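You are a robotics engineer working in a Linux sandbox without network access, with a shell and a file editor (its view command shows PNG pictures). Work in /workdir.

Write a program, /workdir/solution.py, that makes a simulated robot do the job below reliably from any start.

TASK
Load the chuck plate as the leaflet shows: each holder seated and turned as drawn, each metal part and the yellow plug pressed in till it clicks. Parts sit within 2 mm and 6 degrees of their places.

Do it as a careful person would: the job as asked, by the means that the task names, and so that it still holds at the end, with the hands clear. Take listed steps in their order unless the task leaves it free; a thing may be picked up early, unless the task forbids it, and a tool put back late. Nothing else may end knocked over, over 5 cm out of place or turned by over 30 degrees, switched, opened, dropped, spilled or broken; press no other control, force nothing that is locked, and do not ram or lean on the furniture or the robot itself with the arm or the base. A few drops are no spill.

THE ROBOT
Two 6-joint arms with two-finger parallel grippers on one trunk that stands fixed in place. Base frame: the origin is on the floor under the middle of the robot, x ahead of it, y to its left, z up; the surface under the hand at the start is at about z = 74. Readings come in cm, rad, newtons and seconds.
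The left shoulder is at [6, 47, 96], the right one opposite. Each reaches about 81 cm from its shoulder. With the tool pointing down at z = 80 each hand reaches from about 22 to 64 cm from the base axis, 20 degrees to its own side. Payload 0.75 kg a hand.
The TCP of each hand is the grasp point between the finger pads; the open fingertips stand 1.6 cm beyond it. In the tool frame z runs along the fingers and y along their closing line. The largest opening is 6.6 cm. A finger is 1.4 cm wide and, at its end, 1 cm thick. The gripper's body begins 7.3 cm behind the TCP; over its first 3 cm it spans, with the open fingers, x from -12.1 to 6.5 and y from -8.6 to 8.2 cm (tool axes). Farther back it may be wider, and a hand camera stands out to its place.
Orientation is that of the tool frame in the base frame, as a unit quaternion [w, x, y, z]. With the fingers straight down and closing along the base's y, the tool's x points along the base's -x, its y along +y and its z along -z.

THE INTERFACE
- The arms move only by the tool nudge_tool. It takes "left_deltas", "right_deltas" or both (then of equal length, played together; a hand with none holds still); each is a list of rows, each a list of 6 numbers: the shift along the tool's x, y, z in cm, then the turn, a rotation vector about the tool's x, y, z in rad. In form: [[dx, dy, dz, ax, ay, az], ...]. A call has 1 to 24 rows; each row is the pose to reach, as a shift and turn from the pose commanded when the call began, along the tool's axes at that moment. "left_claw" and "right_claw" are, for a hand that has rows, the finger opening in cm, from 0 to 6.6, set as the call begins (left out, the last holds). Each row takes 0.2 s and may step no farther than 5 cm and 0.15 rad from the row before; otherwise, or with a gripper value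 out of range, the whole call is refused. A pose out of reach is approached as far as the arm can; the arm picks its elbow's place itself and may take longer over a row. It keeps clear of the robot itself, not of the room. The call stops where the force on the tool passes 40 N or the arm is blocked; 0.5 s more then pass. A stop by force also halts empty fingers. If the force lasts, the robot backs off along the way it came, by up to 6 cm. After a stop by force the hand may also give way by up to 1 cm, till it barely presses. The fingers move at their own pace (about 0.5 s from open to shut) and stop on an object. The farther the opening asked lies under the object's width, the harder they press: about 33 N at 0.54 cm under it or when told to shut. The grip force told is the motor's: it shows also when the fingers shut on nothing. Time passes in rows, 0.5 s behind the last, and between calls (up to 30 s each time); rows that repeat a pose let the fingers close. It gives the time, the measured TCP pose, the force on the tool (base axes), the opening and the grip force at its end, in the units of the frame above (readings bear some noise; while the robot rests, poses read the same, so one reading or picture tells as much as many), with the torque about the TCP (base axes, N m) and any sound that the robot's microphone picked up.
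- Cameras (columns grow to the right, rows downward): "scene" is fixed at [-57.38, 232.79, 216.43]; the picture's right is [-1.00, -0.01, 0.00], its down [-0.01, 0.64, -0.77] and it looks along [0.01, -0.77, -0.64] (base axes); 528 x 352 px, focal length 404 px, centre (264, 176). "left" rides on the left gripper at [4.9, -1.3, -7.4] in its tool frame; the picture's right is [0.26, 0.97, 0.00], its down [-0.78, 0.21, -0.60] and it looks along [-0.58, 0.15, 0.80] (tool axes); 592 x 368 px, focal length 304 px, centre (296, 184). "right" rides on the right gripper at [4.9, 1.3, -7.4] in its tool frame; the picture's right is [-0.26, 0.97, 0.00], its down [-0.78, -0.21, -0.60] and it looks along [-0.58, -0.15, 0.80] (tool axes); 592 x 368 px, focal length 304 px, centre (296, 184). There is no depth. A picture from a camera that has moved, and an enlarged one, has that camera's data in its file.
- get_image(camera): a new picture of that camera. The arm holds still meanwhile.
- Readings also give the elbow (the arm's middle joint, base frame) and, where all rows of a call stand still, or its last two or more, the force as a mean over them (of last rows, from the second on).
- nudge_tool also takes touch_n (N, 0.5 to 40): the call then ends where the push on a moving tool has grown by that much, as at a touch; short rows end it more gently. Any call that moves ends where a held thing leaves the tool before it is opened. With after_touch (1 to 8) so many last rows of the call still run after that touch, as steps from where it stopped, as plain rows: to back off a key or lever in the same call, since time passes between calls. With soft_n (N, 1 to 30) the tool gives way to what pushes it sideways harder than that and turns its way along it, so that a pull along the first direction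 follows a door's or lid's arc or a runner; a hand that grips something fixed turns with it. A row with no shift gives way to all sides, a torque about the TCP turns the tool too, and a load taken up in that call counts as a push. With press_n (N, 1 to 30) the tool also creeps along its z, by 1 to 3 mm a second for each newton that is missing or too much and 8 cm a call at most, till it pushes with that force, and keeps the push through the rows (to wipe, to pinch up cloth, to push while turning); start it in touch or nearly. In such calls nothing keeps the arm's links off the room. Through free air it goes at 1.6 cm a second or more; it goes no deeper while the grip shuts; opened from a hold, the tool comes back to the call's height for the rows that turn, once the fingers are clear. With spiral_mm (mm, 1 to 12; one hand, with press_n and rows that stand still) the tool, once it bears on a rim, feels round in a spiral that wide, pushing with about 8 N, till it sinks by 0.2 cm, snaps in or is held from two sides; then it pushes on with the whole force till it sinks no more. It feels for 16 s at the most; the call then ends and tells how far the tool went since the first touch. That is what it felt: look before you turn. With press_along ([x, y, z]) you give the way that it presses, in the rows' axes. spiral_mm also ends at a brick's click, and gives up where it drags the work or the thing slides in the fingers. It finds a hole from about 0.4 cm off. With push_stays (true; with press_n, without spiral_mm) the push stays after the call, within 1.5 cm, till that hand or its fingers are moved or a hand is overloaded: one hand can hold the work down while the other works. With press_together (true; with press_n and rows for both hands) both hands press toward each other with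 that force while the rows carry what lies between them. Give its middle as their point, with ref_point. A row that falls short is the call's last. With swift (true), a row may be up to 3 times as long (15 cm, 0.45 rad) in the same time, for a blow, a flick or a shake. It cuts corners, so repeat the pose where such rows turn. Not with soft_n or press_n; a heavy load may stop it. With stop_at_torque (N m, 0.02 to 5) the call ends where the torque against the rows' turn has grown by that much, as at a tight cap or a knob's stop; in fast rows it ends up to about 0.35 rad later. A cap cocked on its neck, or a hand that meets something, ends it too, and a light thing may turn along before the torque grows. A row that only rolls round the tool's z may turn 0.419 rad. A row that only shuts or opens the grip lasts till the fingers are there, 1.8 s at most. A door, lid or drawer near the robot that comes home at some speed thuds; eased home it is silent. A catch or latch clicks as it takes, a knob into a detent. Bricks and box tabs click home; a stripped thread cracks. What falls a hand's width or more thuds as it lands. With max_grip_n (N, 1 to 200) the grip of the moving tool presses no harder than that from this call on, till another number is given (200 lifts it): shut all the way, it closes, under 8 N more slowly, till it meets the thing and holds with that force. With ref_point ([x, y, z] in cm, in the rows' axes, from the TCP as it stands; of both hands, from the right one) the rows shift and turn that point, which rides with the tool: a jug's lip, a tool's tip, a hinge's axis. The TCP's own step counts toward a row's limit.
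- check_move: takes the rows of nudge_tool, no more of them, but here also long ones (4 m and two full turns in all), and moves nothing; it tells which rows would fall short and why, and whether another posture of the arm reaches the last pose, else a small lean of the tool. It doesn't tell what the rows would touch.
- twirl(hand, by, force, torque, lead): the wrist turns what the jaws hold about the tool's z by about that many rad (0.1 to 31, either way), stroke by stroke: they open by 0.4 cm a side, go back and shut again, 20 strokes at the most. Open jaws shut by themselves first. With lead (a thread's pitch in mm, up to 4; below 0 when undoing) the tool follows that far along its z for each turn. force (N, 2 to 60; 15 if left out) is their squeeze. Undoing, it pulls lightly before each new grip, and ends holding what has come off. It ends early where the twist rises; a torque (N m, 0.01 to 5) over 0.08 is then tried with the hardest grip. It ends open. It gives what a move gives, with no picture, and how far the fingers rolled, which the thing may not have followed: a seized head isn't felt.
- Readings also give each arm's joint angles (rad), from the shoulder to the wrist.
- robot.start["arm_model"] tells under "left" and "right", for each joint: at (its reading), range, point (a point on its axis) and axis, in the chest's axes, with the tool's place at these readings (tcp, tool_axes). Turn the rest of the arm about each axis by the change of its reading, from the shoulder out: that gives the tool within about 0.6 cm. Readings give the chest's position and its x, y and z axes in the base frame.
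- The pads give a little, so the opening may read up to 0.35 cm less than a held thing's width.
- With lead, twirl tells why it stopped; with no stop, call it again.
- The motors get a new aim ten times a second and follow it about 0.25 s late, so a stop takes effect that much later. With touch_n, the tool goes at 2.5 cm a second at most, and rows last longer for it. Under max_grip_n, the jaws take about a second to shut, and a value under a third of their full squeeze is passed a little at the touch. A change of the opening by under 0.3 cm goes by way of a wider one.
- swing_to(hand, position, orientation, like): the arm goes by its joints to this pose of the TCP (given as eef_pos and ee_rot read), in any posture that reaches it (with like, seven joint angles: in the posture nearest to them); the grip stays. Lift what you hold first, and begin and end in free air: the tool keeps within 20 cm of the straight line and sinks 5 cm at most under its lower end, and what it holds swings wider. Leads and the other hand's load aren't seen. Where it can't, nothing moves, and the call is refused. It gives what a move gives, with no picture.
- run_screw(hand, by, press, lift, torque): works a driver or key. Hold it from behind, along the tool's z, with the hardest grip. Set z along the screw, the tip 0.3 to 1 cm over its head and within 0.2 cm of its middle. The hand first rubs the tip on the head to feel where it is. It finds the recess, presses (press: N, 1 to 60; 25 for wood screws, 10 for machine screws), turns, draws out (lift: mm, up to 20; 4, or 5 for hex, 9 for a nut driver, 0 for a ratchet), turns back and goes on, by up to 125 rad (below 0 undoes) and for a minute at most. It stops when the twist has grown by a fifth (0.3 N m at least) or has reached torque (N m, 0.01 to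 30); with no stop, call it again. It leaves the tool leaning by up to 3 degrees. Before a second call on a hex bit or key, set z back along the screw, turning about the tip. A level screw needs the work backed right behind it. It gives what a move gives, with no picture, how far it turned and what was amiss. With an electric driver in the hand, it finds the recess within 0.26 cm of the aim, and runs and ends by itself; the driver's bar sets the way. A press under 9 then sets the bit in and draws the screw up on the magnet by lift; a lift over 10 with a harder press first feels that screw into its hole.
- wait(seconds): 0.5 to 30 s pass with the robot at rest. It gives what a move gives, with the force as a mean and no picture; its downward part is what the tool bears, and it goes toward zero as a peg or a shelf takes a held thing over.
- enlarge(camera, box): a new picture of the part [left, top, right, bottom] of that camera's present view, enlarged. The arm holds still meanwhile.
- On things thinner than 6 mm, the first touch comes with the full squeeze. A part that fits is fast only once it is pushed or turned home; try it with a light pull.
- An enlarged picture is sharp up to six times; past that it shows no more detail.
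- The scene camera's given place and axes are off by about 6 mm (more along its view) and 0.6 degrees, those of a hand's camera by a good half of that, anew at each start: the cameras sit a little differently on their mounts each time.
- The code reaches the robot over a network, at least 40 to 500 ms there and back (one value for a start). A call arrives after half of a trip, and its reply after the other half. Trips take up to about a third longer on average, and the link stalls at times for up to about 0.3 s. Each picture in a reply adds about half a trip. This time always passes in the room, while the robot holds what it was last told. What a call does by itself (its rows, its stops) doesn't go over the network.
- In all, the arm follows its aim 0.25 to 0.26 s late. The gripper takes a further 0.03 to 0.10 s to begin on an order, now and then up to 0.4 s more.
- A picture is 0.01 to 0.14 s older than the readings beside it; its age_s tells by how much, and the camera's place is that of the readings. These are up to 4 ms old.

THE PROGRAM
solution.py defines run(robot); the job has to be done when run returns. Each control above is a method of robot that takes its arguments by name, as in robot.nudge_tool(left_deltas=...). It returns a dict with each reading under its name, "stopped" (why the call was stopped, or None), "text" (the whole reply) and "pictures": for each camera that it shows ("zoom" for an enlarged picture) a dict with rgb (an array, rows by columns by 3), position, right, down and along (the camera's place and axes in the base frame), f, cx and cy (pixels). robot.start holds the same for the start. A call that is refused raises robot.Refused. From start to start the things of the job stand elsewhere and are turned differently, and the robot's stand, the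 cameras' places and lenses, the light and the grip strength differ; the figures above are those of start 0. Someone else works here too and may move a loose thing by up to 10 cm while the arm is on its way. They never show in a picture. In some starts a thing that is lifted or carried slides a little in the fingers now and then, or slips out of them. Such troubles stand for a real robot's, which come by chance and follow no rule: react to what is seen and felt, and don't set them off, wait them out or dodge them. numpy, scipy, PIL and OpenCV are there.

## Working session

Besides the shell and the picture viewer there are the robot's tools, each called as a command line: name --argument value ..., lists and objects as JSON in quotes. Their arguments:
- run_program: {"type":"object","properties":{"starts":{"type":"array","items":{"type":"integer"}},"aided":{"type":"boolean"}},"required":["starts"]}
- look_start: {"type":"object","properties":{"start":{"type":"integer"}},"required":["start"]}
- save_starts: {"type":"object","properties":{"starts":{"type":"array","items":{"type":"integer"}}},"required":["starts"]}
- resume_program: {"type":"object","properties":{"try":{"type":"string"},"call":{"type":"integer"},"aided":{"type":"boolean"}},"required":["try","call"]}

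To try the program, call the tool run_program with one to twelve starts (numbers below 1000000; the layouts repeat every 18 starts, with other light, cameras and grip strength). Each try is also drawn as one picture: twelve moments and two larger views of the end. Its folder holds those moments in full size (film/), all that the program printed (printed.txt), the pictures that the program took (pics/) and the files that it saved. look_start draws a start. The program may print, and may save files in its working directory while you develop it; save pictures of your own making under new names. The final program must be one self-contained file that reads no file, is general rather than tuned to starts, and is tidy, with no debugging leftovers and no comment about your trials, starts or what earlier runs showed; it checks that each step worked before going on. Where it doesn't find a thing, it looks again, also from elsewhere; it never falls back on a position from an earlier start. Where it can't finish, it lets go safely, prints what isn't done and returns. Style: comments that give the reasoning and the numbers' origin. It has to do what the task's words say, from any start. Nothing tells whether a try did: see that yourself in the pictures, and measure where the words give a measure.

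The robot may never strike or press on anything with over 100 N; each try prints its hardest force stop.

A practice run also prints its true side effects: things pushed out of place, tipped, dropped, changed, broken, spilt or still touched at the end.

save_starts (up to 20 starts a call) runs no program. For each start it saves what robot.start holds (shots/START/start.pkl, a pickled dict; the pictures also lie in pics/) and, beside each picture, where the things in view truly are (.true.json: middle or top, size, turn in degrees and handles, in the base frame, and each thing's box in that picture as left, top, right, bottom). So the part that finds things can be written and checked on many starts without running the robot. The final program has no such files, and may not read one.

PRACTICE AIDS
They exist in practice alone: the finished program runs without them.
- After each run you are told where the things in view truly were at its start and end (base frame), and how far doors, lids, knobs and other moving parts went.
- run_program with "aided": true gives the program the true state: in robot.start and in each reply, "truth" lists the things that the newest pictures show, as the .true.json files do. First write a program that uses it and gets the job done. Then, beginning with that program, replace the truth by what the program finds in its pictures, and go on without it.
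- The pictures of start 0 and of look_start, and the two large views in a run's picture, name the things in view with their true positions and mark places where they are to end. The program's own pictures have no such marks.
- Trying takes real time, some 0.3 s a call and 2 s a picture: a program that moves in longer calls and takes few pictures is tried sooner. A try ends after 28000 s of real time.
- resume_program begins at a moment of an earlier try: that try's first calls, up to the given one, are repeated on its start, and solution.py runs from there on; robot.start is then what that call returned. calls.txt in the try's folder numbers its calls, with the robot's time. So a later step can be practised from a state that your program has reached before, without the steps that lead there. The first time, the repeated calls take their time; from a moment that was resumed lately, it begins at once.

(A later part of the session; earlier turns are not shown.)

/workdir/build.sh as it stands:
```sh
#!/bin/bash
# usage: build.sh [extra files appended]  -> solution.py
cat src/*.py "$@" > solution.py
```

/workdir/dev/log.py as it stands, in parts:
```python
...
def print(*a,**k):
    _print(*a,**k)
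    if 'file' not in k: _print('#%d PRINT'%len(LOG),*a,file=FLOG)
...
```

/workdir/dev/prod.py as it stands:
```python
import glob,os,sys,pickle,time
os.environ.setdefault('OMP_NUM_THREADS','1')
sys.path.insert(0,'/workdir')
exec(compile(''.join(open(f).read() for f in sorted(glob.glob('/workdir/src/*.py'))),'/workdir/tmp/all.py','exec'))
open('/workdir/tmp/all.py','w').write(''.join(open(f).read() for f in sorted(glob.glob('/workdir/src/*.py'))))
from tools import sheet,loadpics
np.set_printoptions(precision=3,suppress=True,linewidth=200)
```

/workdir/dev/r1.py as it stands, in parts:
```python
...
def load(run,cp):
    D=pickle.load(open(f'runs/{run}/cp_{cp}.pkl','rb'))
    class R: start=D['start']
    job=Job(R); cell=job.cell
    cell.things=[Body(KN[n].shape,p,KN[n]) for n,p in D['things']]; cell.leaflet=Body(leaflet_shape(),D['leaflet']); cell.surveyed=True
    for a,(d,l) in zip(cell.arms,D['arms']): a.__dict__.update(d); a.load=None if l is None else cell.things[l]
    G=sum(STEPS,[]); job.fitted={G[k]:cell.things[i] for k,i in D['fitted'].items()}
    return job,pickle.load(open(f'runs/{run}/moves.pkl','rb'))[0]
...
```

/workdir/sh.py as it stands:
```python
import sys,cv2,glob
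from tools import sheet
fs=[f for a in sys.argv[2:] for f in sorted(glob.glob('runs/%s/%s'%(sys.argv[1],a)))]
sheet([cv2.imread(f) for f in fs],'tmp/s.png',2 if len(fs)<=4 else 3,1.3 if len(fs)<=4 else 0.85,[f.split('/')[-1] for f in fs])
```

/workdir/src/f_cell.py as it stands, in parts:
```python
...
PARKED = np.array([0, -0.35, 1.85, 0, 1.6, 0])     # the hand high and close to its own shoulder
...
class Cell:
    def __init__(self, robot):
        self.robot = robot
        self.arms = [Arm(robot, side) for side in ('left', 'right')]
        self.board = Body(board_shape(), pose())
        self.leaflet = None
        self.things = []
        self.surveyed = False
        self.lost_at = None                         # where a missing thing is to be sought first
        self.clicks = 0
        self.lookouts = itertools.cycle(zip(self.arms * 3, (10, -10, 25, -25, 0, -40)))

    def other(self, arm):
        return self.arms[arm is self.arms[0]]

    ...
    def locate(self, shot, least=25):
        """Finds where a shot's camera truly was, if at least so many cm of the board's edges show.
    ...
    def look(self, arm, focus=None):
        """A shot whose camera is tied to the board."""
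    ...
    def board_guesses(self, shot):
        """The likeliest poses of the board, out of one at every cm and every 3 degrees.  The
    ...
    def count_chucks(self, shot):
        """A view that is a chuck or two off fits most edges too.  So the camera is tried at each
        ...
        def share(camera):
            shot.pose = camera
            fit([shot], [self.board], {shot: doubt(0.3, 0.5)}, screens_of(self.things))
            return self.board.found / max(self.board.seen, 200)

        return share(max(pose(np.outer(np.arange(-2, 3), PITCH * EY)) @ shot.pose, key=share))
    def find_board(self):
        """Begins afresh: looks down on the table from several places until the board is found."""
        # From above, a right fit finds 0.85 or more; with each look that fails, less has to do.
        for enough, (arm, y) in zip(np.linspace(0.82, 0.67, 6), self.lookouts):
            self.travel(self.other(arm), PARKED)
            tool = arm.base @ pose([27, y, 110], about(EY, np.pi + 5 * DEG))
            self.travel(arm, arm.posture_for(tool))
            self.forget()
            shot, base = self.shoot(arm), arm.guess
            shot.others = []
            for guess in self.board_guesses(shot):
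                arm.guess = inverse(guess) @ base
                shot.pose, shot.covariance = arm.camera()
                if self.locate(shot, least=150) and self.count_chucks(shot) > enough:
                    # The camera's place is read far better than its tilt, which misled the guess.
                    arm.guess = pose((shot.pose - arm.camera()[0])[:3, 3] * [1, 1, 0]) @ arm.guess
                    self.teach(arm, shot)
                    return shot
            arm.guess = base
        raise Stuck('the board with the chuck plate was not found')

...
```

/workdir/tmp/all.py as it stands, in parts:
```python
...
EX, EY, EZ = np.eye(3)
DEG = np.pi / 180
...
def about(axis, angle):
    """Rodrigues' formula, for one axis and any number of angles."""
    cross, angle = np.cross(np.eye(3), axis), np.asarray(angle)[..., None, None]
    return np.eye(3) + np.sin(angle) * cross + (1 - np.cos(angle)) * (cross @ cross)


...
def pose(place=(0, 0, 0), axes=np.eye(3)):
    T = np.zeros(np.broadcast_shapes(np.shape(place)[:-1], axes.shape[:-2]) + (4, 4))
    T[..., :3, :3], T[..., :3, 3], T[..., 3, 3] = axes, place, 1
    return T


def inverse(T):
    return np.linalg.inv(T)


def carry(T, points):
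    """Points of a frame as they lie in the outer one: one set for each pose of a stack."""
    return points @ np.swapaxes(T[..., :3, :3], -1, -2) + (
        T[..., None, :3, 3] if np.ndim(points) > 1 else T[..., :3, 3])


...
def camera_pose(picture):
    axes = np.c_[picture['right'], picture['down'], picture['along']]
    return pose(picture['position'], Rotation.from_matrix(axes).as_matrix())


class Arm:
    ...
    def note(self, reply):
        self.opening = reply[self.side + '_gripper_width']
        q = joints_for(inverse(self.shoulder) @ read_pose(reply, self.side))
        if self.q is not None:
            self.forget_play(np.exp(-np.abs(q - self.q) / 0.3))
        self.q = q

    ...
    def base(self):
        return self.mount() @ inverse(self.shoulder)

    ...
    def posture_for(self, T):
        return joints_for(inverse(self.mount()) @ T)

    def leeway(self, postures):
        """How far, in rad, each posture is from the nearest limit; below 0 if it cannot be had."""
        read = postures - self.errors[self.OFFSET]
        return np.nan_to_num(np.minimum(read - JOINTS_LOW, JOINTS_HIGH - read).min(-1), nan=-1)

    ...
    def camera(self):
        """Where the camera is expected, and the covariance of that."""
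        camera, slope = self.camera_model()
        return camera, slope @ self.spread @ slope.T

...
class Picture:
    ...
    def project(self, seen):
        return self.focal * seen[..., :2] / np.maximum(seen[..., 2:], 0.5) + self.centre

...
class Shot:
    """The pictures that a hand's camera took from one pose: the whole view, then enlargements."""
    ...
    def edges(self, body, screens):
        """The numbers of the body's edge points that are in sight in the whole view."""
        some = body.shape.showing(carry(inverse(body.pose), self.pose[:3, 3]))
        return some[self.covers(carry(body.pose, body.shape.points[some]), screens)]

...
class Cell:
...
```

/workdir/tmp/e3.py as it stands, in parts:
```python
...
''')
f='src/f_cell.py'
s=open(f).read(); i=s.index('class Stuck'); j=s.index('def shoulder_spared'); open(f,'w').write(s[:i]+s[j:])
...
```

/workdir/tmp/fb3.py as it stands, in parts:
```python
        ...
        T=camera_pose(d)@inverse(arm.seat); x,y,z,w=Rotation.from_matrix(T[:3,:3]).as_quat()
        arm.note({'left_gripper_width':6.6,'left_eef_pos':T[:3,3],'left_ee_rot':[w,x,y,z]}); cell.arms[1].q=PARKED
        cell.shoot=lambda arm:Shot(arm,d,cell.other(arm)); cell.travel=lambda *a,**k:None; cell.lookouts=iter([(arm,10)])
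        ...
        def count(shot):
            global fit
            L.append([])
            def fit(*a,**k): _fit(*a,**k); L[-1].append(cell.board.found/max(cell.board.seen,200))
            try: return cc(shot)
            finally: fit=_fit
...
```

run_program --starts '[115,116,117,118]'

```text
start 115: the program ran to its end; ended at 1109 s after 436 calls; force stops 0; side effects: none; picture: runs/043_start115/film.png
truly, at the start (base frame, cm): sprung holder middle [60.6, 12.4, 79.0], turned -13.0 degrees; sprung holder middle [59.9, 1.4, 76.8], turned 139.0 degrees; slit block middle [52.6, -19.3, 80.1], turned 32.0 degrees; brass comb middle [43.3, -35.1, 78.3], turned -38.0 degrees; dovetail punch middle [45.3, -3.7, 78.8], turned 162.0 degrees; blanking plug middle [30.2, -36.2, 77.0], turned 143.0 degrees; chuck plate middle [35.7, -5.0, 77.9], turned -90.0 degrees; blue parts case middle [34.0, -56.0, 74.8], turned -8.0 degrees; chuck kit board middle [42.0, -7.0, 76.9], turned -90.0 degrees; red parts case middle [48.0, -55.5, 74.8], turned 7.0 degrees
truly, at the end (base frame, cm): sprung holder middle [36.5, 8.5, 80.8], turned -180.0 degrees; sprung holder middle [36.5, -0.5, 80.8], turned -90.0 degrees; sprung holder middle [36.5, -18.6, 80.8], turned 0.0 degrees; slit block middle [36.5, 8.5, 88.5], turned 0.0 degrees; brass comb middle [36.5, -0.5, 86.7], turned -90.0 degrees; dovetail punch middle [36.5, -18.6, 87.2], turned 0.0 degrees; blanking plug middle [36.5, -9.5, 80.4], turned 38.0 degrees; blue parts case middle [34.0, -56.0, 74.8], turned -8.0 degrees; red parts case middle [48.0, -55.5, 74.8], turned 7.0 degrees; brown mailer left inner wall middle [38.1, -67.6, 74.1], turned to 0.0 degrees (shut 90.0, open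 0.0); brown mailer left wall top middle [38.1, -70.8, 74.1], turned to 0.0 degrees (shut 90.0, open 0.0); brown mailer left outer wall middle [38.1, -74.0, 74.1], turned to -0.0 degrees (shut 90.0, open 0.0); brown mailer left front ear middle [30.1, -75.0, 74.1], turned to -0.0 degrees (shut 90.0, open 0.0)
truly, parts that move: brown mailer left inner wall turns from 90 (shut) to 0 (open) degrees: 0 at the start, 0 to 0 on the way, 0 at the end; brown mailer left wall top turns from 90 (shut) to 0 (open) degrees: 0 at the start, 0 to 0 on the way, 0 at the end; brown mailer left outer wall turns from 90 (shut) to 0 (open) degrees: -0 at the start, -0 to -0 on the way, -0 at the end; brown mailer left front ear turns from 90 (shut) to 0 (open) degrees: -0 at the start, -0 to -0 on the way, -0 at the end; brown mailer left back ear turns from 90 (shut) to 0 (open) degrees: 0 at the start, 0 to 0 on the way, 0 at the end; brown mailer back wall turns from 90 (shut) to 0 (open) degrees: -0 at the start, -0 to -0 on the way, -0 at the end; brown mailer lid turns from 90 (shut) to 0 (open) degrees: -0 at the start, -0 to -0 on the way, -0 at the end; brown mailer left lid wing turns from 90 (shut) to 0 (open) degrees: 0 at the start, 0 to 0 on the way, 0 at the end
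FORCED RESTART
FORCED RESTART
The chuck plate is loaded.

start 116: the program ran to its end; ended at 1102 s after 409 calls; force stops 1, the hardest at 40 N; side effects: none; picture: runs/043_start116/film.png
truly, at the start (base frame, cm): sprung holder middle [55.6, 24.4, 79.0], turned 41.0 degrees; sprung holder middle [45.5, -1.0, 80.0], turned 177.0 degrees; sprung holder middle [58.7, -4.1, 79.0], turned 176.0 degrees; slit block middle [40.1, -40.7, 79.1], turned 151.0 degrees; brass comb middle [46.1, -9.4, 78.3], turned 85.0 degrees; dovetail punch middle [48.1, -35.7, 78.8], turned 23.0 degrees; blanking plug middle [60.7, -21.1, 76.0], turned -101.0 degrees; chuck plate middle [35.7, -5.0, 77.9], turned -90.0 degrees; chuck kit board middle [42.0, -7.0, 76.9], turned -90.0 degrees
truly, at the end (base frame, cm): sprung holder middle [36.5, 8.5, 80.8], turned 0.0 degrees; sprung holder middle [36.5, -18.5, 80.8], turned 180.0 degrees; sprung holder middle [36.5, -0.5, 80.8], turned 90.0 degrees; slit block middle [36.5, 8.5, 88.5], turned 180.0 degrees; brass comb middle [36.5, -0.5, 86.7], turned 90.0 degrees; dovetail punch middle [36.5, -18.5, 87.2], turned 180.0 degrees; blanking plug middle [36.5, -9.5, 80.4], turned -154.0 degrees; blue parts case middle [34.0, -56.0, 74.8], turned -8.0 degrees; red parts case middle [48.0, -55.5, 74.8], turned 7.0 degrees; brown mailer left inner wall middle [38.1, -67.6, 74.1], turned to 0.0 degrees (shut 90.0, open 0.0); brown mailer left wall top middle [38.1, -70.7, 74.1], turned to 0.0 degrees (shut 90.0, open 0.0); brown mailer left front ear middle [30.1, -75.0, 74.1], turned to -0.0 degrees (shut 90.0, open 0.0); brown mailer left outer wall middle [38.1, -74.0, 74.1], turned to -0.0 degrees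 (shut 90.0, open 0.0)
truly, parts that move: brown mailer left inner wall turns from 90 (shut) to 0 (open) degrees: 0 at the start, 0 to 0 on the way, 0 at the end; brown mailer left wall top turns from 90 (shut) to 0 (open) degrees: 0 at the start, 0 to 0 on the way, 0 at the end; brown mailer left outer wall turns from 90 (shut) to 0 (open) degrees: -0 at the start, -0 to -0 on the way, -0 at the end; brown mailer left front ear turns from 90 (shut) to 0 (open) degrees: -0 at the start, -0 to -0 on the way, -0 at the end; brown mailer left back ear turns from 90 (shut) to 0 (open) degrees: 0 at the start, 0 to 0 on the way, 0 at the end; brown mailer left lid wing turns from 90 (shut) to 0 (open) degrees: 0 at the start, 0 to 0 on the way, 0 at the end
FORCED RESTART
FORCED RESTART
The chuck plate is loaded.

start 117: the program ran to its end; ended at 1322 s after 503 calls; force stops 2, the hardest at 40 N; side effects: none; picture: runs/043_start117/film.png
truly, at the start (base frame, cm): sprung holder middle [45.8, 15.2, 80.0], turned 91.0 degrees; sprung holder middle [59.9, 17.0, 79.0], turned -138.0 degrees; sprung holder middle [59.5, 3.2, 79.0], turned 70.0 degrees; slit block middle [66.1, -8.8, 76.4], turned -67.0 degrees; brass comb middle [44.1, -35.8, 75.3], turned 88.0 degrees; dovetail punch middle [48.4, -22.6, 78.8], turned 18.0 degrees; chuck plate middle [35.7, 0.0, 77.9], turned -90.0 degrees; blue parts case middle [34.0, -51.0, 74.8], turned -8.0 degrees; chuck kit board middle [42.0, -2.0, 76.9], turned -90.0 degrees; red parts case middle [48.0, -50.5, 74.8], turned 7.0 degrees
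truly, at the end (base frame, cm): sprung holder middle [36.5, 13.5, 80.8], turned 1.0 degrees; sprung holder middle [36.5, 4.5, 80.8], turned -90.0 degrees; sprung holder middle [36.5, -13.5, 80.8], turned 0.0 degrees; slit block middle [36.5, 13.5, 88.5], turned 1.0 degrees; brass comb middle [36.5, 4.5, 86.7], turned -90.0 degrees; dovetail punch middle [36.5, -13.5, 87.2], turned 0.0 degrees; blanking plug middle [36.5, -4.5, 80.4], turned 113.0 degrees; blue parts case middle [34.0, -51.0, 74.8], turned -8.0 degrees; red parts case middle [48.0, -50.5, 74.8], turned 7.0 degrees; brown mailer left inner wall middle [38.1, -62.6, 74.1], turned to 0.0 degrees (shut 90.0, open 0.0); brown mailer left wall top middle [38.1, -65.7, 74.1], turned to 0.0 degrees (shut 90.0, open 0.0); brown mailer left outer wall middle [38.1, -69.0, 74.1], turned to -0.0 degrees (shut 90.0, open 0.0); brown mailer left front ear middle [30.1, -70.0, 74.1], turned to -0.0 degrees (shut 90.0, open 0.0); brown mailer left back ear middle [46.1, -69.9, 74.1], turned to 0.0 degrees (shut 90.0, open 0.0)
truly, parts that move: brown mailer left inner wall turns from 90 (shut) to 0 (open) degrees: 0 at the start, 0 to 0 on the way, 0 at the end; brown mailer left wall top turns from 90 (shut) to 0 (open) degrees: 0 at the start, 0 to 0 on the way, 0 at the end; brown mailer left outer wall turns from 90 (shut) to 0 (open) degrees: -0 at the start, -0 to -0 on the way, -0 at the end; brown mailer left back ear turns from 90 (shut) to 0 (open) degrees: 0 at the start, 0 to 0 on the way, 0 at the end; brown mailer left front ear turns from 90 (shut) to 0 (open) degrees: -0 at the start, -0 to -0 on the way, -0 at the end; brown mailer left lid wing turns from 90 (shut) to 0 (open) degrees: 0 at the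 start, 0 to 0 on the way, 0 at the end; brown mailer back wall turns from 90 (shut) to 0 (open) degrees: -0 at the start, -0 to -0 on the way, -0 at the end; brown mailer front wall turns from 90 (shut) to 0 (open) degrees: -0 at the start, -0 to -0 on the way, -0 at the end
the holder slipped out of the fingers
the holder has slid in the fingers
FORCED RESTART
the holder has slid in the fingers
FORCED RESTART
The chuck plate is loaded.

start 118: the program ran to its end; ended at 910 s after 342 calls; force stops 0; side effects: none; picture: runs/043_start118/film.png
truly, at the start (base frame, cm): sprung holder middle [58.4, 22.3, 79.0], turned 65.0 degrees; sprung holder middle [49.5, 3.9, 79.0], turned 180.0 degrees; sprung holder middle [65.2, -29.1, 79.0], turned -132.0 degrees; slit block middle [52.0, -34.7, 80.1], turned -124.0 degrees; brass comb middle [67.1, -21.5, 75.3], turned -174.0 degrees; dovetail punch middle [32.5, -40.9, 78.8], turned -58.0 degrees; chuck plate middle [40.7, -10.0, 77.9], turned -90.0 degrees; chuck kit board middle [47.0, -12.0, 76.9], turned -90.0 degrees; blue parts case middle [39.0, -61.0, 74.8], turned -8.0 degrees; red parts case middle [53.0, -60.5, 74.8], turned 7.0 degrees
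truly, at the end (base frame, cm): sprung holder middle [41.5, -5.5, 80.8], turned -90.0 degrees; sprung holder middle [41.5, -23.5, 80.8], turned -180.0 degrees; slit block middle [41.5, 3.5, 88.5], turned -180.0 degrees; brass comb middle [41.5, -5.5, 86.7], turned -90.0 degrees; dovetail punch middle [34.8, -38.9, 78.8], turned 0.0 degrees; blanking plug middle [38.4, -31.9, 77.0], turned 109.0 degrees; blue parts case middle [39.0, -61.0, 74.8], turned -8.0 degrees; red parts case middle [53.0, -60.5, 74.8], turned 7.0 degrees; brown mailer left inner wall middle [43.1, -72.6, 74.1], turned to 0.0 degrees (shut 90.0, open 0.0)
truly, parts that move: brown mailer left inner wall turns from 90 (shut) to 0 (open) degrees: 0 at the start, 0 to 0 on the way, 0 at the end; brown mailer left wall top turns from 90 (shut) to 0 (open) degrees: 0 at the start, 0 to 0 on the way, 0 at the end; brown mailer left outer wall turns from 90 (shut) to 0 (open) degrees: -0 at the start, -0 to -0 on the way, -0 at the end; brown mailer left front ear turns from 90 (shut) to 0 (open) degrees: -0 at the start, -0 to -0 on the way, -0 at the end; brown mailer lid turns from 90 (shut) to 0 (open) degrees: -0 at the start, -0 to -0 on the way, -0 at the end; brown mailer back wall turns from 90 (shut) to 0 (open) degrees: -0 at the start, -0 to -0 on the way, -0 at the end; brown mailer left lid wing turns from 90 (shut) to 0 (open) degrees: 0 at the start, 0 to 0 on the way, 0 at the end; brown mailer left back ear turns from 90 (shut) to 0 (open) degrees: 0 at the start, 0 to 0 on the way, 0 at the end
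FORCED RESTART
FORCED RESTART
out of the left arm's reach
Not done: the dovetail punch at chuck 4, the plug at chuck 3
```

```bash
cd /workdir; grep -nE "WORK|CHUCKS|PRINT|STOCK|END" runs/043_start11[5-8]/trace.txt | cut -c1-260; tail -30 runs/043_start118/trace.txt | cut -c1-200
```

```text
runs/043_start115/trace.txt:1:#0 WORK True
runs/043_start115/trace.txt:8:#4 CHUCKS 0.88 [-0.02 -0.02 -0.02|0.0 -0.0 0.0]
runs/043_start115/trace.txt:55:#36 STOCK [('plug', -5.6, -31.3, 2.1, 1.0), ('comb', 7.6, -30.2, 3.4, 1.0), ('unch', 9.6, 1.4, 3.8, 1.0), ('lder', 25.0, 17.5, 4.0, 1.0), ('lder', 24.3, 6.5, 1.8, 0.0), ('lock', 16.9, -14.3, 5.1, 1.0), ('lder', 13.5, 30.9, 3.9, 1
runs/043_start115/trace.txt:244:#130 PRINT FORCED RESTART
runs/043_start115/trace.txt:245:#130 WORK True
runs/043_start115/trace.txt:297:#157 CHUCKS 0.94 [0.01 -0.00 0.00|0.0 0.0 -0.0]
runs/043_start115/trace.txt:347:#189 STOCK [('plug', -5.5, -31.2, 2.1, 1.0), ('comb', 7.6, -30.1, 3.3, 1.0), ('unch', 9.6, 1.3, 3.9, 1.0), ('lock', 16.9, -14.3, 5.1, 1.0), ('lder', 15.8, 22.4, 5.4, 1.0)] missing []
runs/043_start115/trace.txt:597:#312 PRINT FORCED RESTART
runs/043_start115/trace.txt:598:#312 WORK False
runs/043_start115/trace.txt:634:#329 CHUCKS 0.84 [-0.00 -0.01 0.00|0.0 0.0 0.0]
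runs/043_start115/trace.txt:690:#365 STOCK [('plug', -5.6, -31.2, 2.1, 1.0), ('unch', 9.3, -14.0, 3.8, 1.0)] missing []
runs/043_start115/trace.txt:837:#436 PRINT The chuck plate is loaded.
runs/043_start115/trace.txt:838:#436 END cpu 507 MB 376
runs/043_start116/trace.txt:1:#0 WORK True
runs/043_start116/trace.txt:7:#3 CHUCKS 0.91 [0.00 -0.00 0.00|0.0 0.0 0.0]
runs/043_start116/trace.txt:52:#33 STOCK [('plug', 25.1, -16.1, 1.1, 1.0), ('comb', 10.5, -4.4, 3.3, 1.0), ('unch', 12.4, -30.8, 3.9, 1.0), ('lder', 23.1, 0.9, 4.0, 1.0), ('lder', 19.9, 29.5, 3.9, 1.0), ('lder', 9.8, 4.0, 5.0, 1.0), ('lock', 4.4, -35.8, 4.1, 1
runs/043_start116/trace.txt:212:#108 PRINT FORCED RESTART
runs/043_start116/trace.txt:213:#108 WORK True
runs/043_start116/trace.txt:277:#142 CHUCKS 0.95 [-0.00 -0.01 -0.01|0.0 -0.0 0.0]
runs/043_start116/trace.txt:330:#177 STOCK [('plug', 25.1, -16.1, 1.1, 1.0), ('comb', 10.4, -4.4, 3.3, 1.0), ('unch', 12.5, -30.8, 3.8, 1.0), ('lock', 4.4, -35.8, 4.1, 1.0), ('lder', 15.8, 4.5, 5.4, 1.0)] missing []
runs/043_start116/trace.txt:551:#285 PRINT FORCED RESTART
runs/043_start116/trace.txt:552:#285 WORK False
runs/043_start116/trace.txt:588:#303 CHUCKS 0.94 [0.01 -0.00 0.00|0.0 0.0 -0.0]
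runs/043_start116/trace.txt:638:#333 STOCK [('plug', 25.1, -16.1, 1.1, 1.0), ('unch', 12.5, -28.8, 3.9, 1.0)] missing []
runs/043_start116/trace.txt:795:#409 PRINT The chuck plate is loaded.
runs/043_start116/trace.txt:796:#409 END cpu 432 MB 349
runs/043_start117/trace.txt:1:#0 WORK True
runs/043_start117/trace.txt:8:#4 CHUCKS 0.95 [0.00 -0.00 0.00|0.0 0.0 0.0]
runs/043_start117/trace.txt:59:#40 STOCK [('plug', -4.3, -22.4, 2.1, 1.0), ('comb', 8.4, -35.9, 0.3, 0.0), ('unch', 12.7, -22.6, 3.8, 1.0), ('lder', 23.9, 3.2, 4.0, 1.0), ('lder', 24.2, 17.0, 4.0, 1.0), ('lder', 10.1, 15.2, 5.0, 1.0), ('lock', 30.5, -8.8, 1.5,
runs/043_start117/trace.txt:82:#48 PRINT the holder slipped out of the fingers
runs/043_start117/trace.txt:102:#59 STOCK [('plug', -4.3, -22.4, 2.1, 1.0), ('comb', 8.4, -35.9, 0.2, 0.0), ('unch', 12.7, -22.7, 3.7, 1.0), ('lder', 23.9, 3.1, 4.0, 1.0), ('lder', 24.3, 17.0, 4.0, 1.0), ('lock', 30.5, -8.9, 1.4, -0.0), ('lder', 10.2, 14.9, 5.
runs/043_start117/trace.txt:195:#103 PRINT the holder has slid in the fingers
runs/043_start117/trace.txt:263:#135 PRINT FORCED RESTART
runs/043_start117/trace.txt:264:#135 WORK True
runs/043_start117/trace.txt:282:#145 PRINT the holder has slid in the fingers
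runs/043_start117/trace.txt:333:#171 CHUCKS 0.91 [-0.00 0.00 -0.00|-0.0 -0.0 0.0]
runs/043_start117/trace.txt:386:#206 STOCK [('plug', -4.3, -22.4, 2.1, 1.0), ('comb', 8.4, -35.9, 0.3, 0.0), ('unch', 12.7, -22.6, 3.9, 1.0), ('lock', 30.6, -8.8, 1.5, 0.0), ('lder', 15.9, 13.4, 5.4, 1.0)] missing []
runs/043_start117/trace.txt:733:#379 PRINT FORCED RESTART
runs/043_start117/trace.txt:734:#379 WORK False
runs/043_start117/trace.txt:767:#396 CHUCKS 0.95 [0.01 -0.05 0.04|0.1 0.0 0.0]
runs/043_start117/trace.txt:822:#431 STOCK [('plug', -4.3, -22.4, 2.1, 1.0), ('unch', 12.3, -23.0, 3.9, 1.0)] missing []
runs/043_start117/trace.txt:969:#503 PRINT The chuck plate is loaded.
runs/043_start117/trace.txt:970:#503 END cpu 466 MB 356
runs/043_start118/trace.txt:1:#0 WORK True
runs/043_start118/trace.txt:8:#4 CHUCKS 0.73 [-0.01 0.01 -0.01|-0.0 -0.0 -0.0]
runs/043_start118/trace.txt:10:#4 CHUCKS 0.73 [-0.01 -0.01 -0.01|0.0 -0.0 0.0]
runs/043_start118/trace.txt:12:#4 CHUCKS 0.72 [-0.01 0.01 -0.01|-0.0 -0.0 -0.0]
runs/043_start118/trace.txt:14:#4 CHUCKS 0.73 [0.01 0.01 0.00|-0.0 0.0 -0.0]
runs/043_start118/trace.txt:20:#7 CHUCKS 0.92 [-0.00 -0.01 -0.01|0.0 -0.0 0.0]
runs/043_start118/trace.txt:70:#41 STOCK [('plug', -2.3, -21.9, 2.1, 1.0), ('comb', 26.5, -11.5, 0.3, 0.01), ('unch', -8.2, -30.9, 3.8, 1.0), ('lder', 24.6, -19.1, 4.0, 1.0), ('lder', 17.8, 32.4, 4.0, 1.0), ('lock', 11.3, -24.7, 5.1, 1.0), ('lder', 8.9, 13.9, 
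runs/043_start118/trace.txt:233:#118 PRINT FORCED RESTART
runs/043_start118/trace.txt:234:#118 WORK True
runs/043_start118/trace.txt:297:#150 CHUCKS 0.93 [-0.01 -0.00 -0.00|0.0 -0.0 0.0]
runs/043_start118/trace.txt:347:#182 STOCK [('plug', -2.3, -21.9, 2.1, 1.0), ('comb', 26.5, -11.5, 0.3, 0.01), ('unch', -8.3, -30.9, 3.8, 1.0), ('lock', 11.3, -24.7, 5.2, 1.0), ('lder', 15.7, 22.6, 5.4, 1.0)] missing []
runs/043_start118/trace.txt:635:#327 PRINT FORCED RESTART
runs/043_start118/trace.txt:636:#327 WORK False
runs/043_start118/trace.txt:667:#342 PRINT out of the left arm's reach
runs/043_start118/trace.txt:668:#342 PRINT Not done: the dovetail punch at chuck 4, the plug at chuck 3
runs/043_start118/trace.txt:669:#342 END cpu 417 MB 334
#329 refit dovetail punch True 0.97 27.18 [0.01 -0.00 0.00|-0.0 0.0 0.1]
#329 reg right 0.89 45.99 [0.03 -0.03 -0.01|-0.0 -0.1 -0.0]
#330    mv r 6 t893 q [0.2  2.29 0.66] off [-0.01 -0.08 0.05|-0.0 0.2 0.0] F [ 0. -0. -0.] b0.53 w 4.87 
#331 refit dovetail punch True 0.99 27.19 [0.00 0.00 -0.00|0.0 0.0 0.1]
#331 reg right 0.92 36.36 [-0.00 -0.00 -0.04|-0.0 -0.1 0.0]
#331 hover err [-0.03 -0.08 0.02|-0.0 0.2 0.1]
#332    mv r 4 t895 q [0.22 2.29 0.64] off [0.01 0.00 -0.03|-0.0 0.2 0.1] F [ 1. -1. -0.] b0.53 w 4.87 [0. 0. 0.]
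#332 sink -0 [0.01 0.00 0.20|-0.0 0.2 0.1]
#333    mv r 3 t896 q [0.22 2.29 0.62] off [0.04 0.03 -0.07|0.2 -0.0 0.1] F [-0.  0.  2.] b0.54 w 4.87 [0. 0. 0.]
#333 sink -0 [0.04 0.03 -0.07|0.2 -0.0 0.1]
#334    mv r 2 t897 q [0.22 2.29 0.63] off [-0.00 0.04 -0.06|-0.0 0.1 -0.0] F [  7.   0. -14.] b0.54 w 4.87 [0. 0. 0.]
#334 sink -0 [-0.00 0.04 -0.06|-0.0 0.1 -0.0]
#335    mv r 2 t898 q [0.22 2.3  0.62] off [-0.11 0.05 -0.06|0.2 -0.0 0.4] F [ 11.   2. -11.] b0.53 w 4.87 [-0. -0. -4.]
#335 sink 4 [-0.11 0.05 -0.06|0.2 -0.0 0.4]
#336    mv r 2 t899 q [0.22 2.3  0.63] off [-0.19 0.01 -0.04|0.2 0.3 0.1] F [-8.  0. -2.] b0.53 w 4.87 [-0. -0. -8.]
#336 sink 8 [-0.20 0.01 -0.04|0.2 0.3 0.1]
#337 refit dovetail punch True 0.98 25.86 [-0.00 0.00 0.00|0.0 0.0 0.0]
#337 reg right 0.97 27.29 [0.02 0.00 -0.01|-0.0 -0.0 0.0]
#337 placed True [-0.18 0.02 -0.04|0.2 0.3 0.1]
#338    mv r 2 t901 q [0.22 2.3  0.63] off [-0.00 0.00 -0.00|0.0 0.0 -0.0] F [ 2.  0. -0.] b0.38 w 4.87 [0. 0. 0.]
#339    mv r 1 t903 q [0.22 2.3  0.63] off [-0.00 0.01 -0.00|0.0 0.0 -0.0] F [ 3.  0. -1.] b0.38 w 6.54 [0. 0. 0.]
#340    mv r 13 t906 q [0.05 2.25 0.84] off [0.03 0.01 0.03|0.2 0.0 0.3] F [ 1.  2. -8.] b0.35 w 6.54 
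#341 reg right 0.93 95.10 [-0.05 0.03 -0.01|-0.0 -0.0 0.0]
#341 refit dovetail punch True 0.97 26.22 [-0.03 0.01 -0.01|-0.3 -0.4 0.4]
#341 RESTS [ -5.91 -28.97   3.75] [-0.  0.  1.]
#341 route right 1
#342    mv r 11 t910 q [-0.36  1.86  1.6 ] off [-0.10 -0.11 -0.04|-0.0 -0.2 0.1] F [ 1. -0. -6.] b0.22 w 6.54 
#342 PRINT out of the left arm's reach
#342 PRINT Not done: the dovetail punch at chuck 4, the plug at chuck 3
#342 END cpu 417 MB 334
```

```bash
cd /workdir && sed -n 1,24p runs/043_start118/trace.txt | cut -c1-160; sed -n 285,298p runs/043_start118/trace.txt | cut -c1-160; ls runs/043_start118/pics | head -12; python - <<'E'
exec(open('dev/prod.py').read())
import types
for k in (0,4,7,10,111):
    start=pickle.load(open(f'shots/{k}/start.pkl','rb')); cell=Cell(types.SimpleNamespace(start=start))
    print(k,[ (arm.side[0],y,round(float(arm.leeway(arm.posture_for(arm.base@pose([27,y,110],about(EY,np.pi+5*DEG))))),2)) for arm,y in zip(cell.arms*4,(10,-10,25,-25,0,-40,22,-22))], cell.arms[0].shoulder[:3,3])
E
python sh.py 043_start118 'pics/00[1-9]_*.png' 2>&1 | tail -2
```

```text
#0 WORK True
#0 route right 1
#1    mv r 9 t3 q [-0.36  1.85  1.6 ] off [-0.04 -0.18 0.07|0.2 -0.4 0.0] F [ 9. -1.  3.] b0.22 w 6.63 
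#1 route left 1
#2    mv l 14 t6 q [0.16 1.34 1.68] off [-0.02 -0.02 0.23|0.2 -0.4 0.1] F [-13.   2.  -7.] b0.47 w 6.61 
#3    mv l 14 t10 q [0.28 1.06 1.84] off [0.04 0.10 -0.12|0.1 -0.1 -0.1] F [-13.   1.  -8.] b0.52 w 6.61 
#4 reg left 0.73 536.94 [-0.94 2.16 0.16|-2.5 -0.6 -0.3]
#4 CHUCKS 0.73 [-0.01 0.01 -0.01|-0.0 -0.0 -0.0]
#4 reg left 0.73 537.21 [-0.79 -0.73 0.16|-2.6 -0.4 5.7]
#4 CHUCKS 0.73 [-0.01 -0.01 -0.01|0.0 -0.0 0.0]
#4 reg left 0.73 537.19 [-0.78 1.23 0.16|-2.5 -0.5 2.7]
#4 CHUCKS 0.72 [-0.01 0.01 -0.01|-0.0 -0.0 -0.0]
#4 reg left 0.73 536.14 [-0.16 3.08 0.14|-2.5 -0.7 -3.3]
#4 CHUCKS 0.73 [0.01 0.01 0.00|-0.0 0.0 -0.0]
#4 route left 1
#5    mv l 17 t24 q [-0.35  1.85  1.6 ] off [0.03 -0.07 0.04|0.1 0.2 0.0] F [ 8. -0.  6.] b0.22 w 6.61 
#5 route right 1
#6    mv r 17 t28 q [0.29 1.05 1.85] off [-0.02 0.17 0.04|-0.0 -0.2 -0.2] F [-14.   0.  -8.] b0.53 w 6.63 
#7 reg right 0.92 652.70 [0.58 0.24 0.27|0.5 0.8 -0.3]
#7 CHUCKS 0.92 [-0.00 -0.01 -0.01|0.0 -0.0 0.0]
#7 route right 1
#8    mv r 17 t35 q [-0.34  1.84  1.61] off [0.10 -0.07 0.05|0.1 0.4 0.1] F [10. -1.  6.] b0.23 w 6.63 
#8 route left 1
#9    mv l 17 t40 q [-0.03  1.92  1.06] off [0.01 -0.09 0.02|-0.2 0.0 -0.1] F [2. 1. 4.] b0.39 w 6.61 
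#145 RESTS [15.79 22.54  5.31] [-0.    0.01  1.  ]
#145 route left 1
#146    mv l 16 t400 q [-0.14  1.58  1.81] off [0.04 -0.04 0.12|-0.1 -0.1 0.1] F [11.  1.  3.] b0.32 w 6.64 
#147 UNREG left 0.17 637.66 [0.00 0.00 0.00|0.0 0.0 0.0]
#147 UNREG left 0.23 434.37 [0.00 0.00 0.00|0.0 0.0 0.0]
#147 UNREG left 0.16 599.61 [0.00 0.00 0.00|0.0 0.0 0.0]
#147 UNREG left 0.26 442.30 [0.00 0.00 0.00|0.0 0.0 0.0]
#147 route left 1
#148    mv l 10 t417 q [-0.35  1.85  1.6 ] off [0.02 -0.04 0.05|-0.1 0.2 -0.0] F [8. 0. 6.] b0.22 w 6.64 
#148 route right 1
#149    mv r 11 t420 q [-0.14  1.6   1.74] off [0.02 -0.03 -0.01|0.2 0.2 -0.1] F [-7.  1. -6.] b0.32 w 6.58 
#150 reg right 0.93 482.01 [0.63 -0.51 0.19|0.5 0.6 -0.5]
#150 CHUCKS 0.93 [-0.01 -0.00 -0.00|0.0 -0.0 0.0]
#150 route right 1
000_left.json
000_left.png
000_right.json
000_right.png
000_scene.json
000_scene.png
005_left.json
005_left.png
009_right.json
009_right.png
015_left.json
015_left.png
0 [('l', 10, 0.23), ('r', -10, 0.23), ('l', 25, 0.33), ('r', -25, 0.33), ('l', 0, -1.0), ('r', -40, 0.3), ('l', 22, 0.33), ('r', -22, 0.33)] [ 6.01 47.   95.99]
4 [('l', 10, 0.24), ('r', -10, 0.24), ('l', 25, 0.33), ('r', -25, 0.33), ('l', 0, -1.0), ('r', -40, 0.3), ('l', 22, 0.33), ('r', -22, 0.33)] [ 6. 47. 96.]
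7 [('l', 10, 0.24), ('r', -10, 0.24), ('l', 25, 0.33), ('r', -25, 0.33), ('l', 0, -1.0), ('r', -40, 0.3), ('l', 22, 0.33), ('r', -22, 0.33)] [ 6.03 47.01 96.01]
10 [('l', 10, 0.24), ('r', -10, 0.24), ('l', 25, 0.33), ('r', -25, 0.33), ('l', 0, -1.0), ('r', -40, 0.3), ('l', 22, 0.33), ('r', -22, 0.33)] [ 6.01 47.01 96.  ]
111 [('l', 10, 0.23), ('r', -10, 0.23), ('l', 25, 0.33), ('r', -25, 0.33), ('l', 0, -1.0), ('r', -40, 0.3), ('l', 22, 0.33), ('r', -22, 0.33)] [ 6.01 47.   95.98]
```

View /workdir/tmp/s.png

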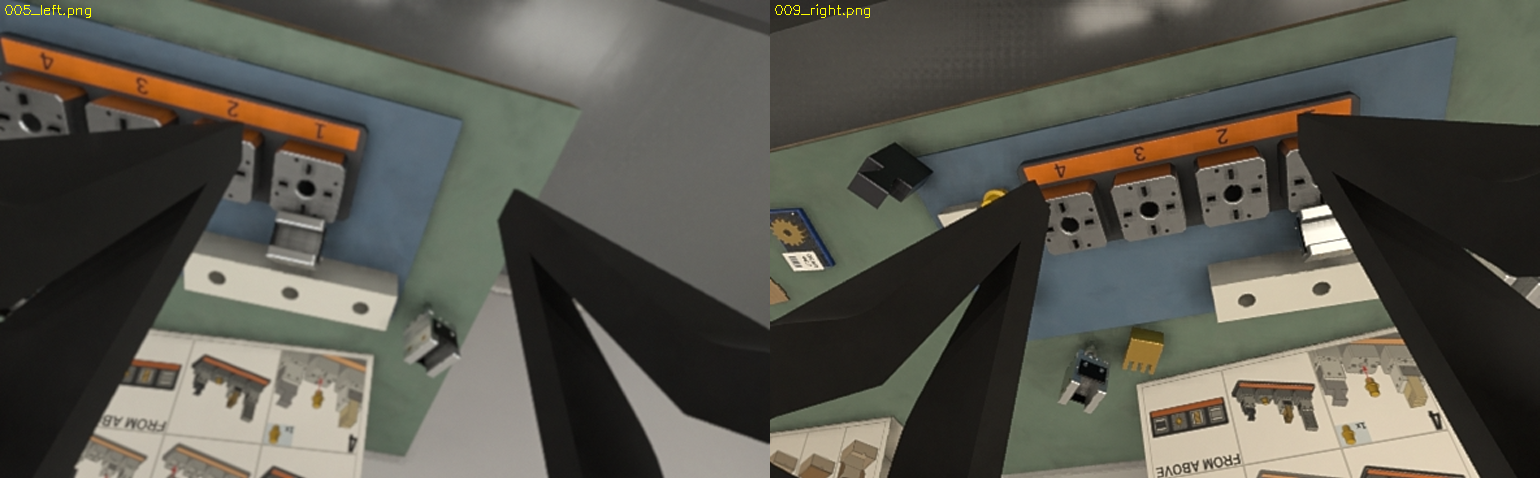

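```bash
cd /workdir && python - <<'E'
def sub(path,old,new):
    s=open(path).read(); assert s.count(old)==1,(path,s.count(old),old[:60]); open(path,'w').write(s.replace(old,new))
sub('src/f_cell.py','''        self.lookouts = itertools.cycle(zip(self.arms * 3, (10, -10, 25, -25, 0, -40)))
''','''        self.lookouts = itertools.cycle(zip(self.arms * 2, (10, -10, 18, -25)))     # arm, and y
''')
E
grep -E "reg left" runs/043_start118/trace.txt | awk '{printf "%s/%d ",$4,$5}' | fold -w 200; echo; grep -E "reg right" runs/043_start118/trace.txt | awk '{printf "%s/%d ",$4,$5}' | fold -w 200 | head -3
python - <<'E'
exec(open('dev/prod.py').read())
import json,types
run='runs/043_start118'; start=pickle.load(open('shots/10/start.pkl','rb'))
f=run+'/pics/005_left.json'; d=json.load(open(f)); d['rgb']=cv2.imread(f[:-5]+'.png')[:,:,::-1].copy()
cell=Cell(types.SimpleNamespace(start=start)); arm=cell.arms[0]
T=camera_pose(d)@inverse(arm.seat); x,y,z,w=Rotation.from_matrix(T[:3,:3]).as_quat()
arm.note({'left_gripper_width':6.6,'left_eef_pos':T[:3,3],'left_ee_rot':[w,x,y,z]}); cell.arms[1].q=PARKED
shot=Shot(arm,d,cell.other(arm)); shot.others=[]; base=arm.guess
g=cell.board_guesses(shot)[0]; arm.guess=inverse(g)@base; shot.pose,shot.covariance=arm.camera(); print(cell.locate(shot,least=150),cell.count_chucks(shot),g[:3,3])
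p=shot.pictures[0]; im=cv2.resize(d['rgb'][:,:,::-1],None,fx=3,fy=3,interpolation=cv2.INTER_CUBIC); some=shot.edges(cell.board,[])
for u,v in p.project(carry(inverse(shot.pose),cell.board.shape.points[some])): cv2.circle(im,(int(3*u+1.5),int(3*v+1.5)),1,(0,0,255),-1)
cv2.imwrite('tmp/s.png',im[:850,:1250])
E
```

```text
0.73/536 0.73/537 0.73/537 0.73/536 0.77/394 0.77/434 0.82/375 0.82/460 0.83/336 0.85/384 0.83/30 0.79/141 0.80/156 0.75/191 0.80/344 0.77/128 0.74/71 0.84/84 0.94/38 0.89/33 0.88/33 0.90/38 0.70/423 
0.65/428 0.70/349 0.65/235 0.71/266 0.89/251 0.88/39 0.84/33 0.88/35 0.82/71 0.83/70 0.89/67 0.85/70 0.89/54 0.81/188 
0.92/652 0.85/541 0.82/214 0.92/381 0.87/263 0.92/340 0.81/289 0.91/83 0.95/87 0.89/68 0.95/147 0.93/482 0.92/268 0.96/224 0.86/233 0.94/358 0.86/327 0.92/319 0.65/64 0.81/66 0.79/72 0.83/43 0.84/88 0
.96/37 0.99/40 0.99/41 0.95/43 0.95/63 0.82/133 0.82/75 0.86/62 0.98/77 0.98/84 0.98/74 0.97/92 0.99/29 0.92/33 0.89/45 0.92/36 0.97/27 0.93/95 True 0.716805468670118 [40. -7.  0.]
```

View /workdir/tmp/s.png

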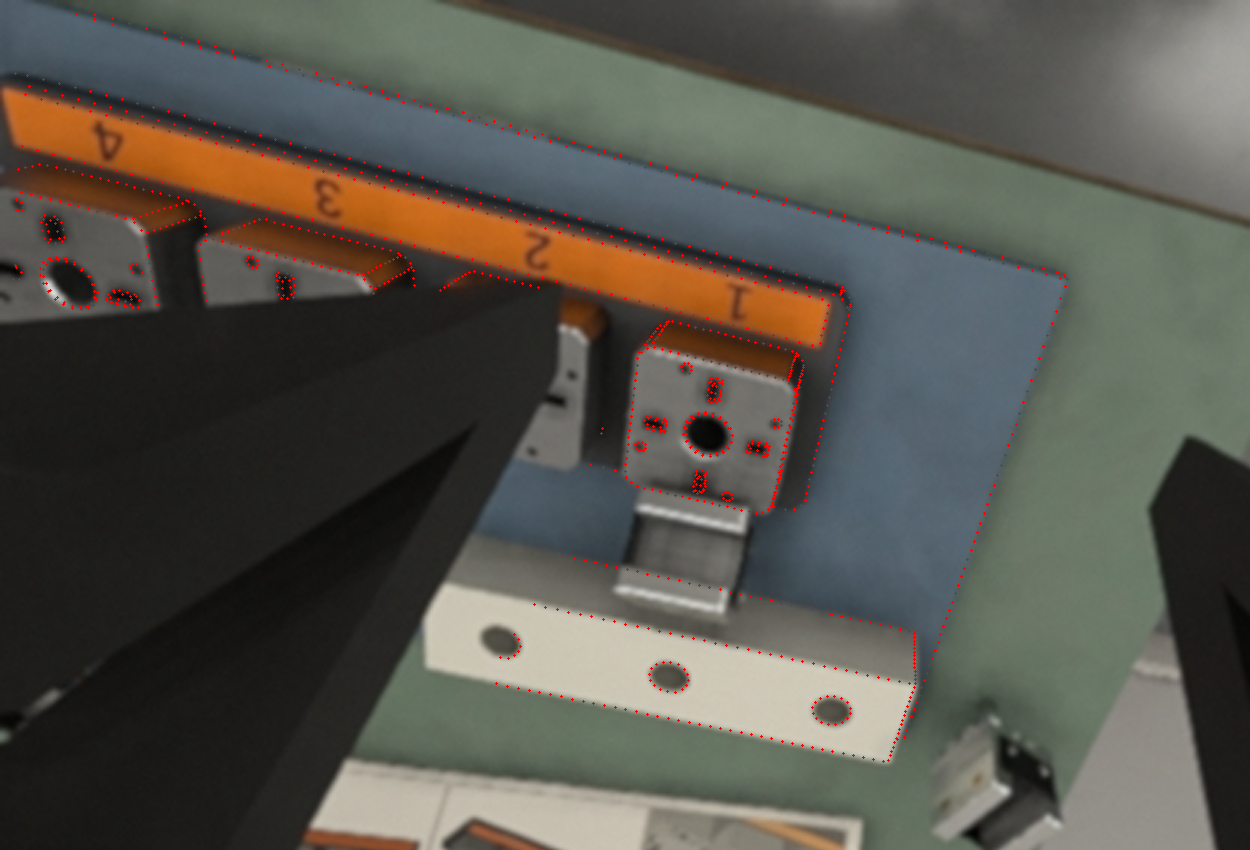

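```bash
cd /workdir && python - <<'E'
def sub(path,old,new):
    s=open(path).read(); assert s.count(old)==1,(path,s.count(old),old[:60]); open(path,'w').write(s.replace(old,new))
sub('src/f_cell.py','''        # From above, a right fit finds 0.85 or more; with each look that fails, less has to do.
        for enough, (arm, y) in zip(np.linspace(0.82, 0.67, 6), self.lookouts):''','''        # Only a blurred picture keeps a right fit under 0.8; the bar is lowered with each look.
        for enough, (arm, y) in zip(np.linspace(0.8, 0.6, 6), self.lookouts):''')
sub('src/f_cell.py','''            return self.board.found / max(self.board.seen, 200)
''','''            return self.board.found / max(self.board.seen, 200)     # a glimpse cannot win
''')
E
grep -E " refit " runs/043_start118/trace.txt | awk '{for(i=1;i<=NF;i++) if($i=="True"||$i=="False") printf "%s:%s%s/%d ",substr($3,1,2),substr($i,1,1),$(i+1),$(i+2)}' | fold -w 220; echo; ./build.sh dev/log.py; awk 'length>100{print FILENAME": "FNR}' src/*.py; cat sum.sh
```

```text
ho:T0.83/69 pl:F1.00/0 br:F1.00/0 do:F1.00/0 ho:F1.00/0 ho:T0.76/69 sl:F1.00/0 ho:F1.00/0 ho:T0.78/69 ho:T0.84/68 ho:T0.83/68 ho:T0.82/68 ho:T0.86/68 ho:T0.81/66 ho:T0.88/67 pl:F1.00/0 br:T0.98/11 do:F1.00/0 ho:T0.86/67 
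ho:F1.00/0 sl:F1.00/0 ho:F1.00/0 ho:T0.87/66 ho:T0.83/65 ho:T0.88/65 ho:T0.89/65 ho:T0.91/60 ho:T0.93/68 ho:T0.78/69 pl:F1.00/0 br:F1.00/0 do:F1.00/0 ho:F1.00/0 ho:T0.85/66 sl:F1.00/0 ho:T0.77/69 ho:T0.78/65 ho:T0.78/64 
ho:T0.82/64 ho:T0.79/63 ho:T0.81/63 ho:T0.86/59 ho:T0.81/65 ho:T0.73/646 ho:T0.69/370 ho:T0.83/68 ho:F1.00/0 ho:F1.00/0 pl:F1.00/0 br:F1.00/0 do:F1.00/0 sl:F1.00/0 ho:T0.82/68 ho:T0.83/62 ho:T0.81/64 ho:T0.76/64 ho:T0.76
/63 ho:T0.76/63 ho:T0.78/63 ho:T0.79/58 ho:T0.82/68 br:T0.96/32 ho:F1.00/0 ho:F1.00/0 pl:F1.00/0 br:T0.96/32 do:F1.00/0 sl:F1.00/0 ho:F1.00/0 br:T0.97/33 br:T0.94/34 br:T0.94/34 ho:F1.00/0 ho:F1.00/0 pl:F1.00/0 br:T0.95/
34 do:F1.00/0 sl:F1.00/0 ho:F1.00/0 br:T0.96/34 br:T0.92/30 br:T0.89/30 br:T0.94/35 br:T0.80/40 ho:T0.91/15 ho:F1.00/0 pl:F0.81/1 br:T0.81/36 do:F1.00/0 sl:F1.00/4 ho:F1.00/0 br:T0.77/33 br:T0.91/39 br:T1.00/37 br:T0.98/
37 br:T0.99/37 br:T0.99/30 br:T0.94/41 sl:T1.00/19 ho:T0.86/83 ho:F1.00/0 pl:T0.88/8 br:F1.00/0 do:F1.00/0 sl:T1.00/19 ho:F1.00/0 sl:T1.00/20 sl:T1.00/20 sl:T1.00/20 sl:T0.96/20 sl:T0.94/19 sl:T0.94/19 do:T0.95/29 ho:F1.
00/0 ho:F1.00/0 pl:F1.00/0 br:F1.00/0 do:T0.96/29 sl:F1.00/0 ho:F1.00/0 do:T0.98/27 do:T0.99/27 do:T0.97/27 do:T0.99/27 do:T0.98/25 do:T0.97/26 
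#!/bin/bash
# condensed view of a trace
grep "PLAN\| laid \| sink \|PRINT\|stopped in\|END\|SLITS" $1/trace.txt | sed 's/: the force on the tool.*//' | awk '/PLAN/{printf "\n%s",$0; nl=1; next} /sink/{gsub(/\[/,"");split($6,a,"|"); if(nl)printf "\n    "; nl=0; printf "%d:%.1f ",$3,a[1]; next} {printf "\n   %s",$0; nl=1}' | cut -c1-220; echo
```

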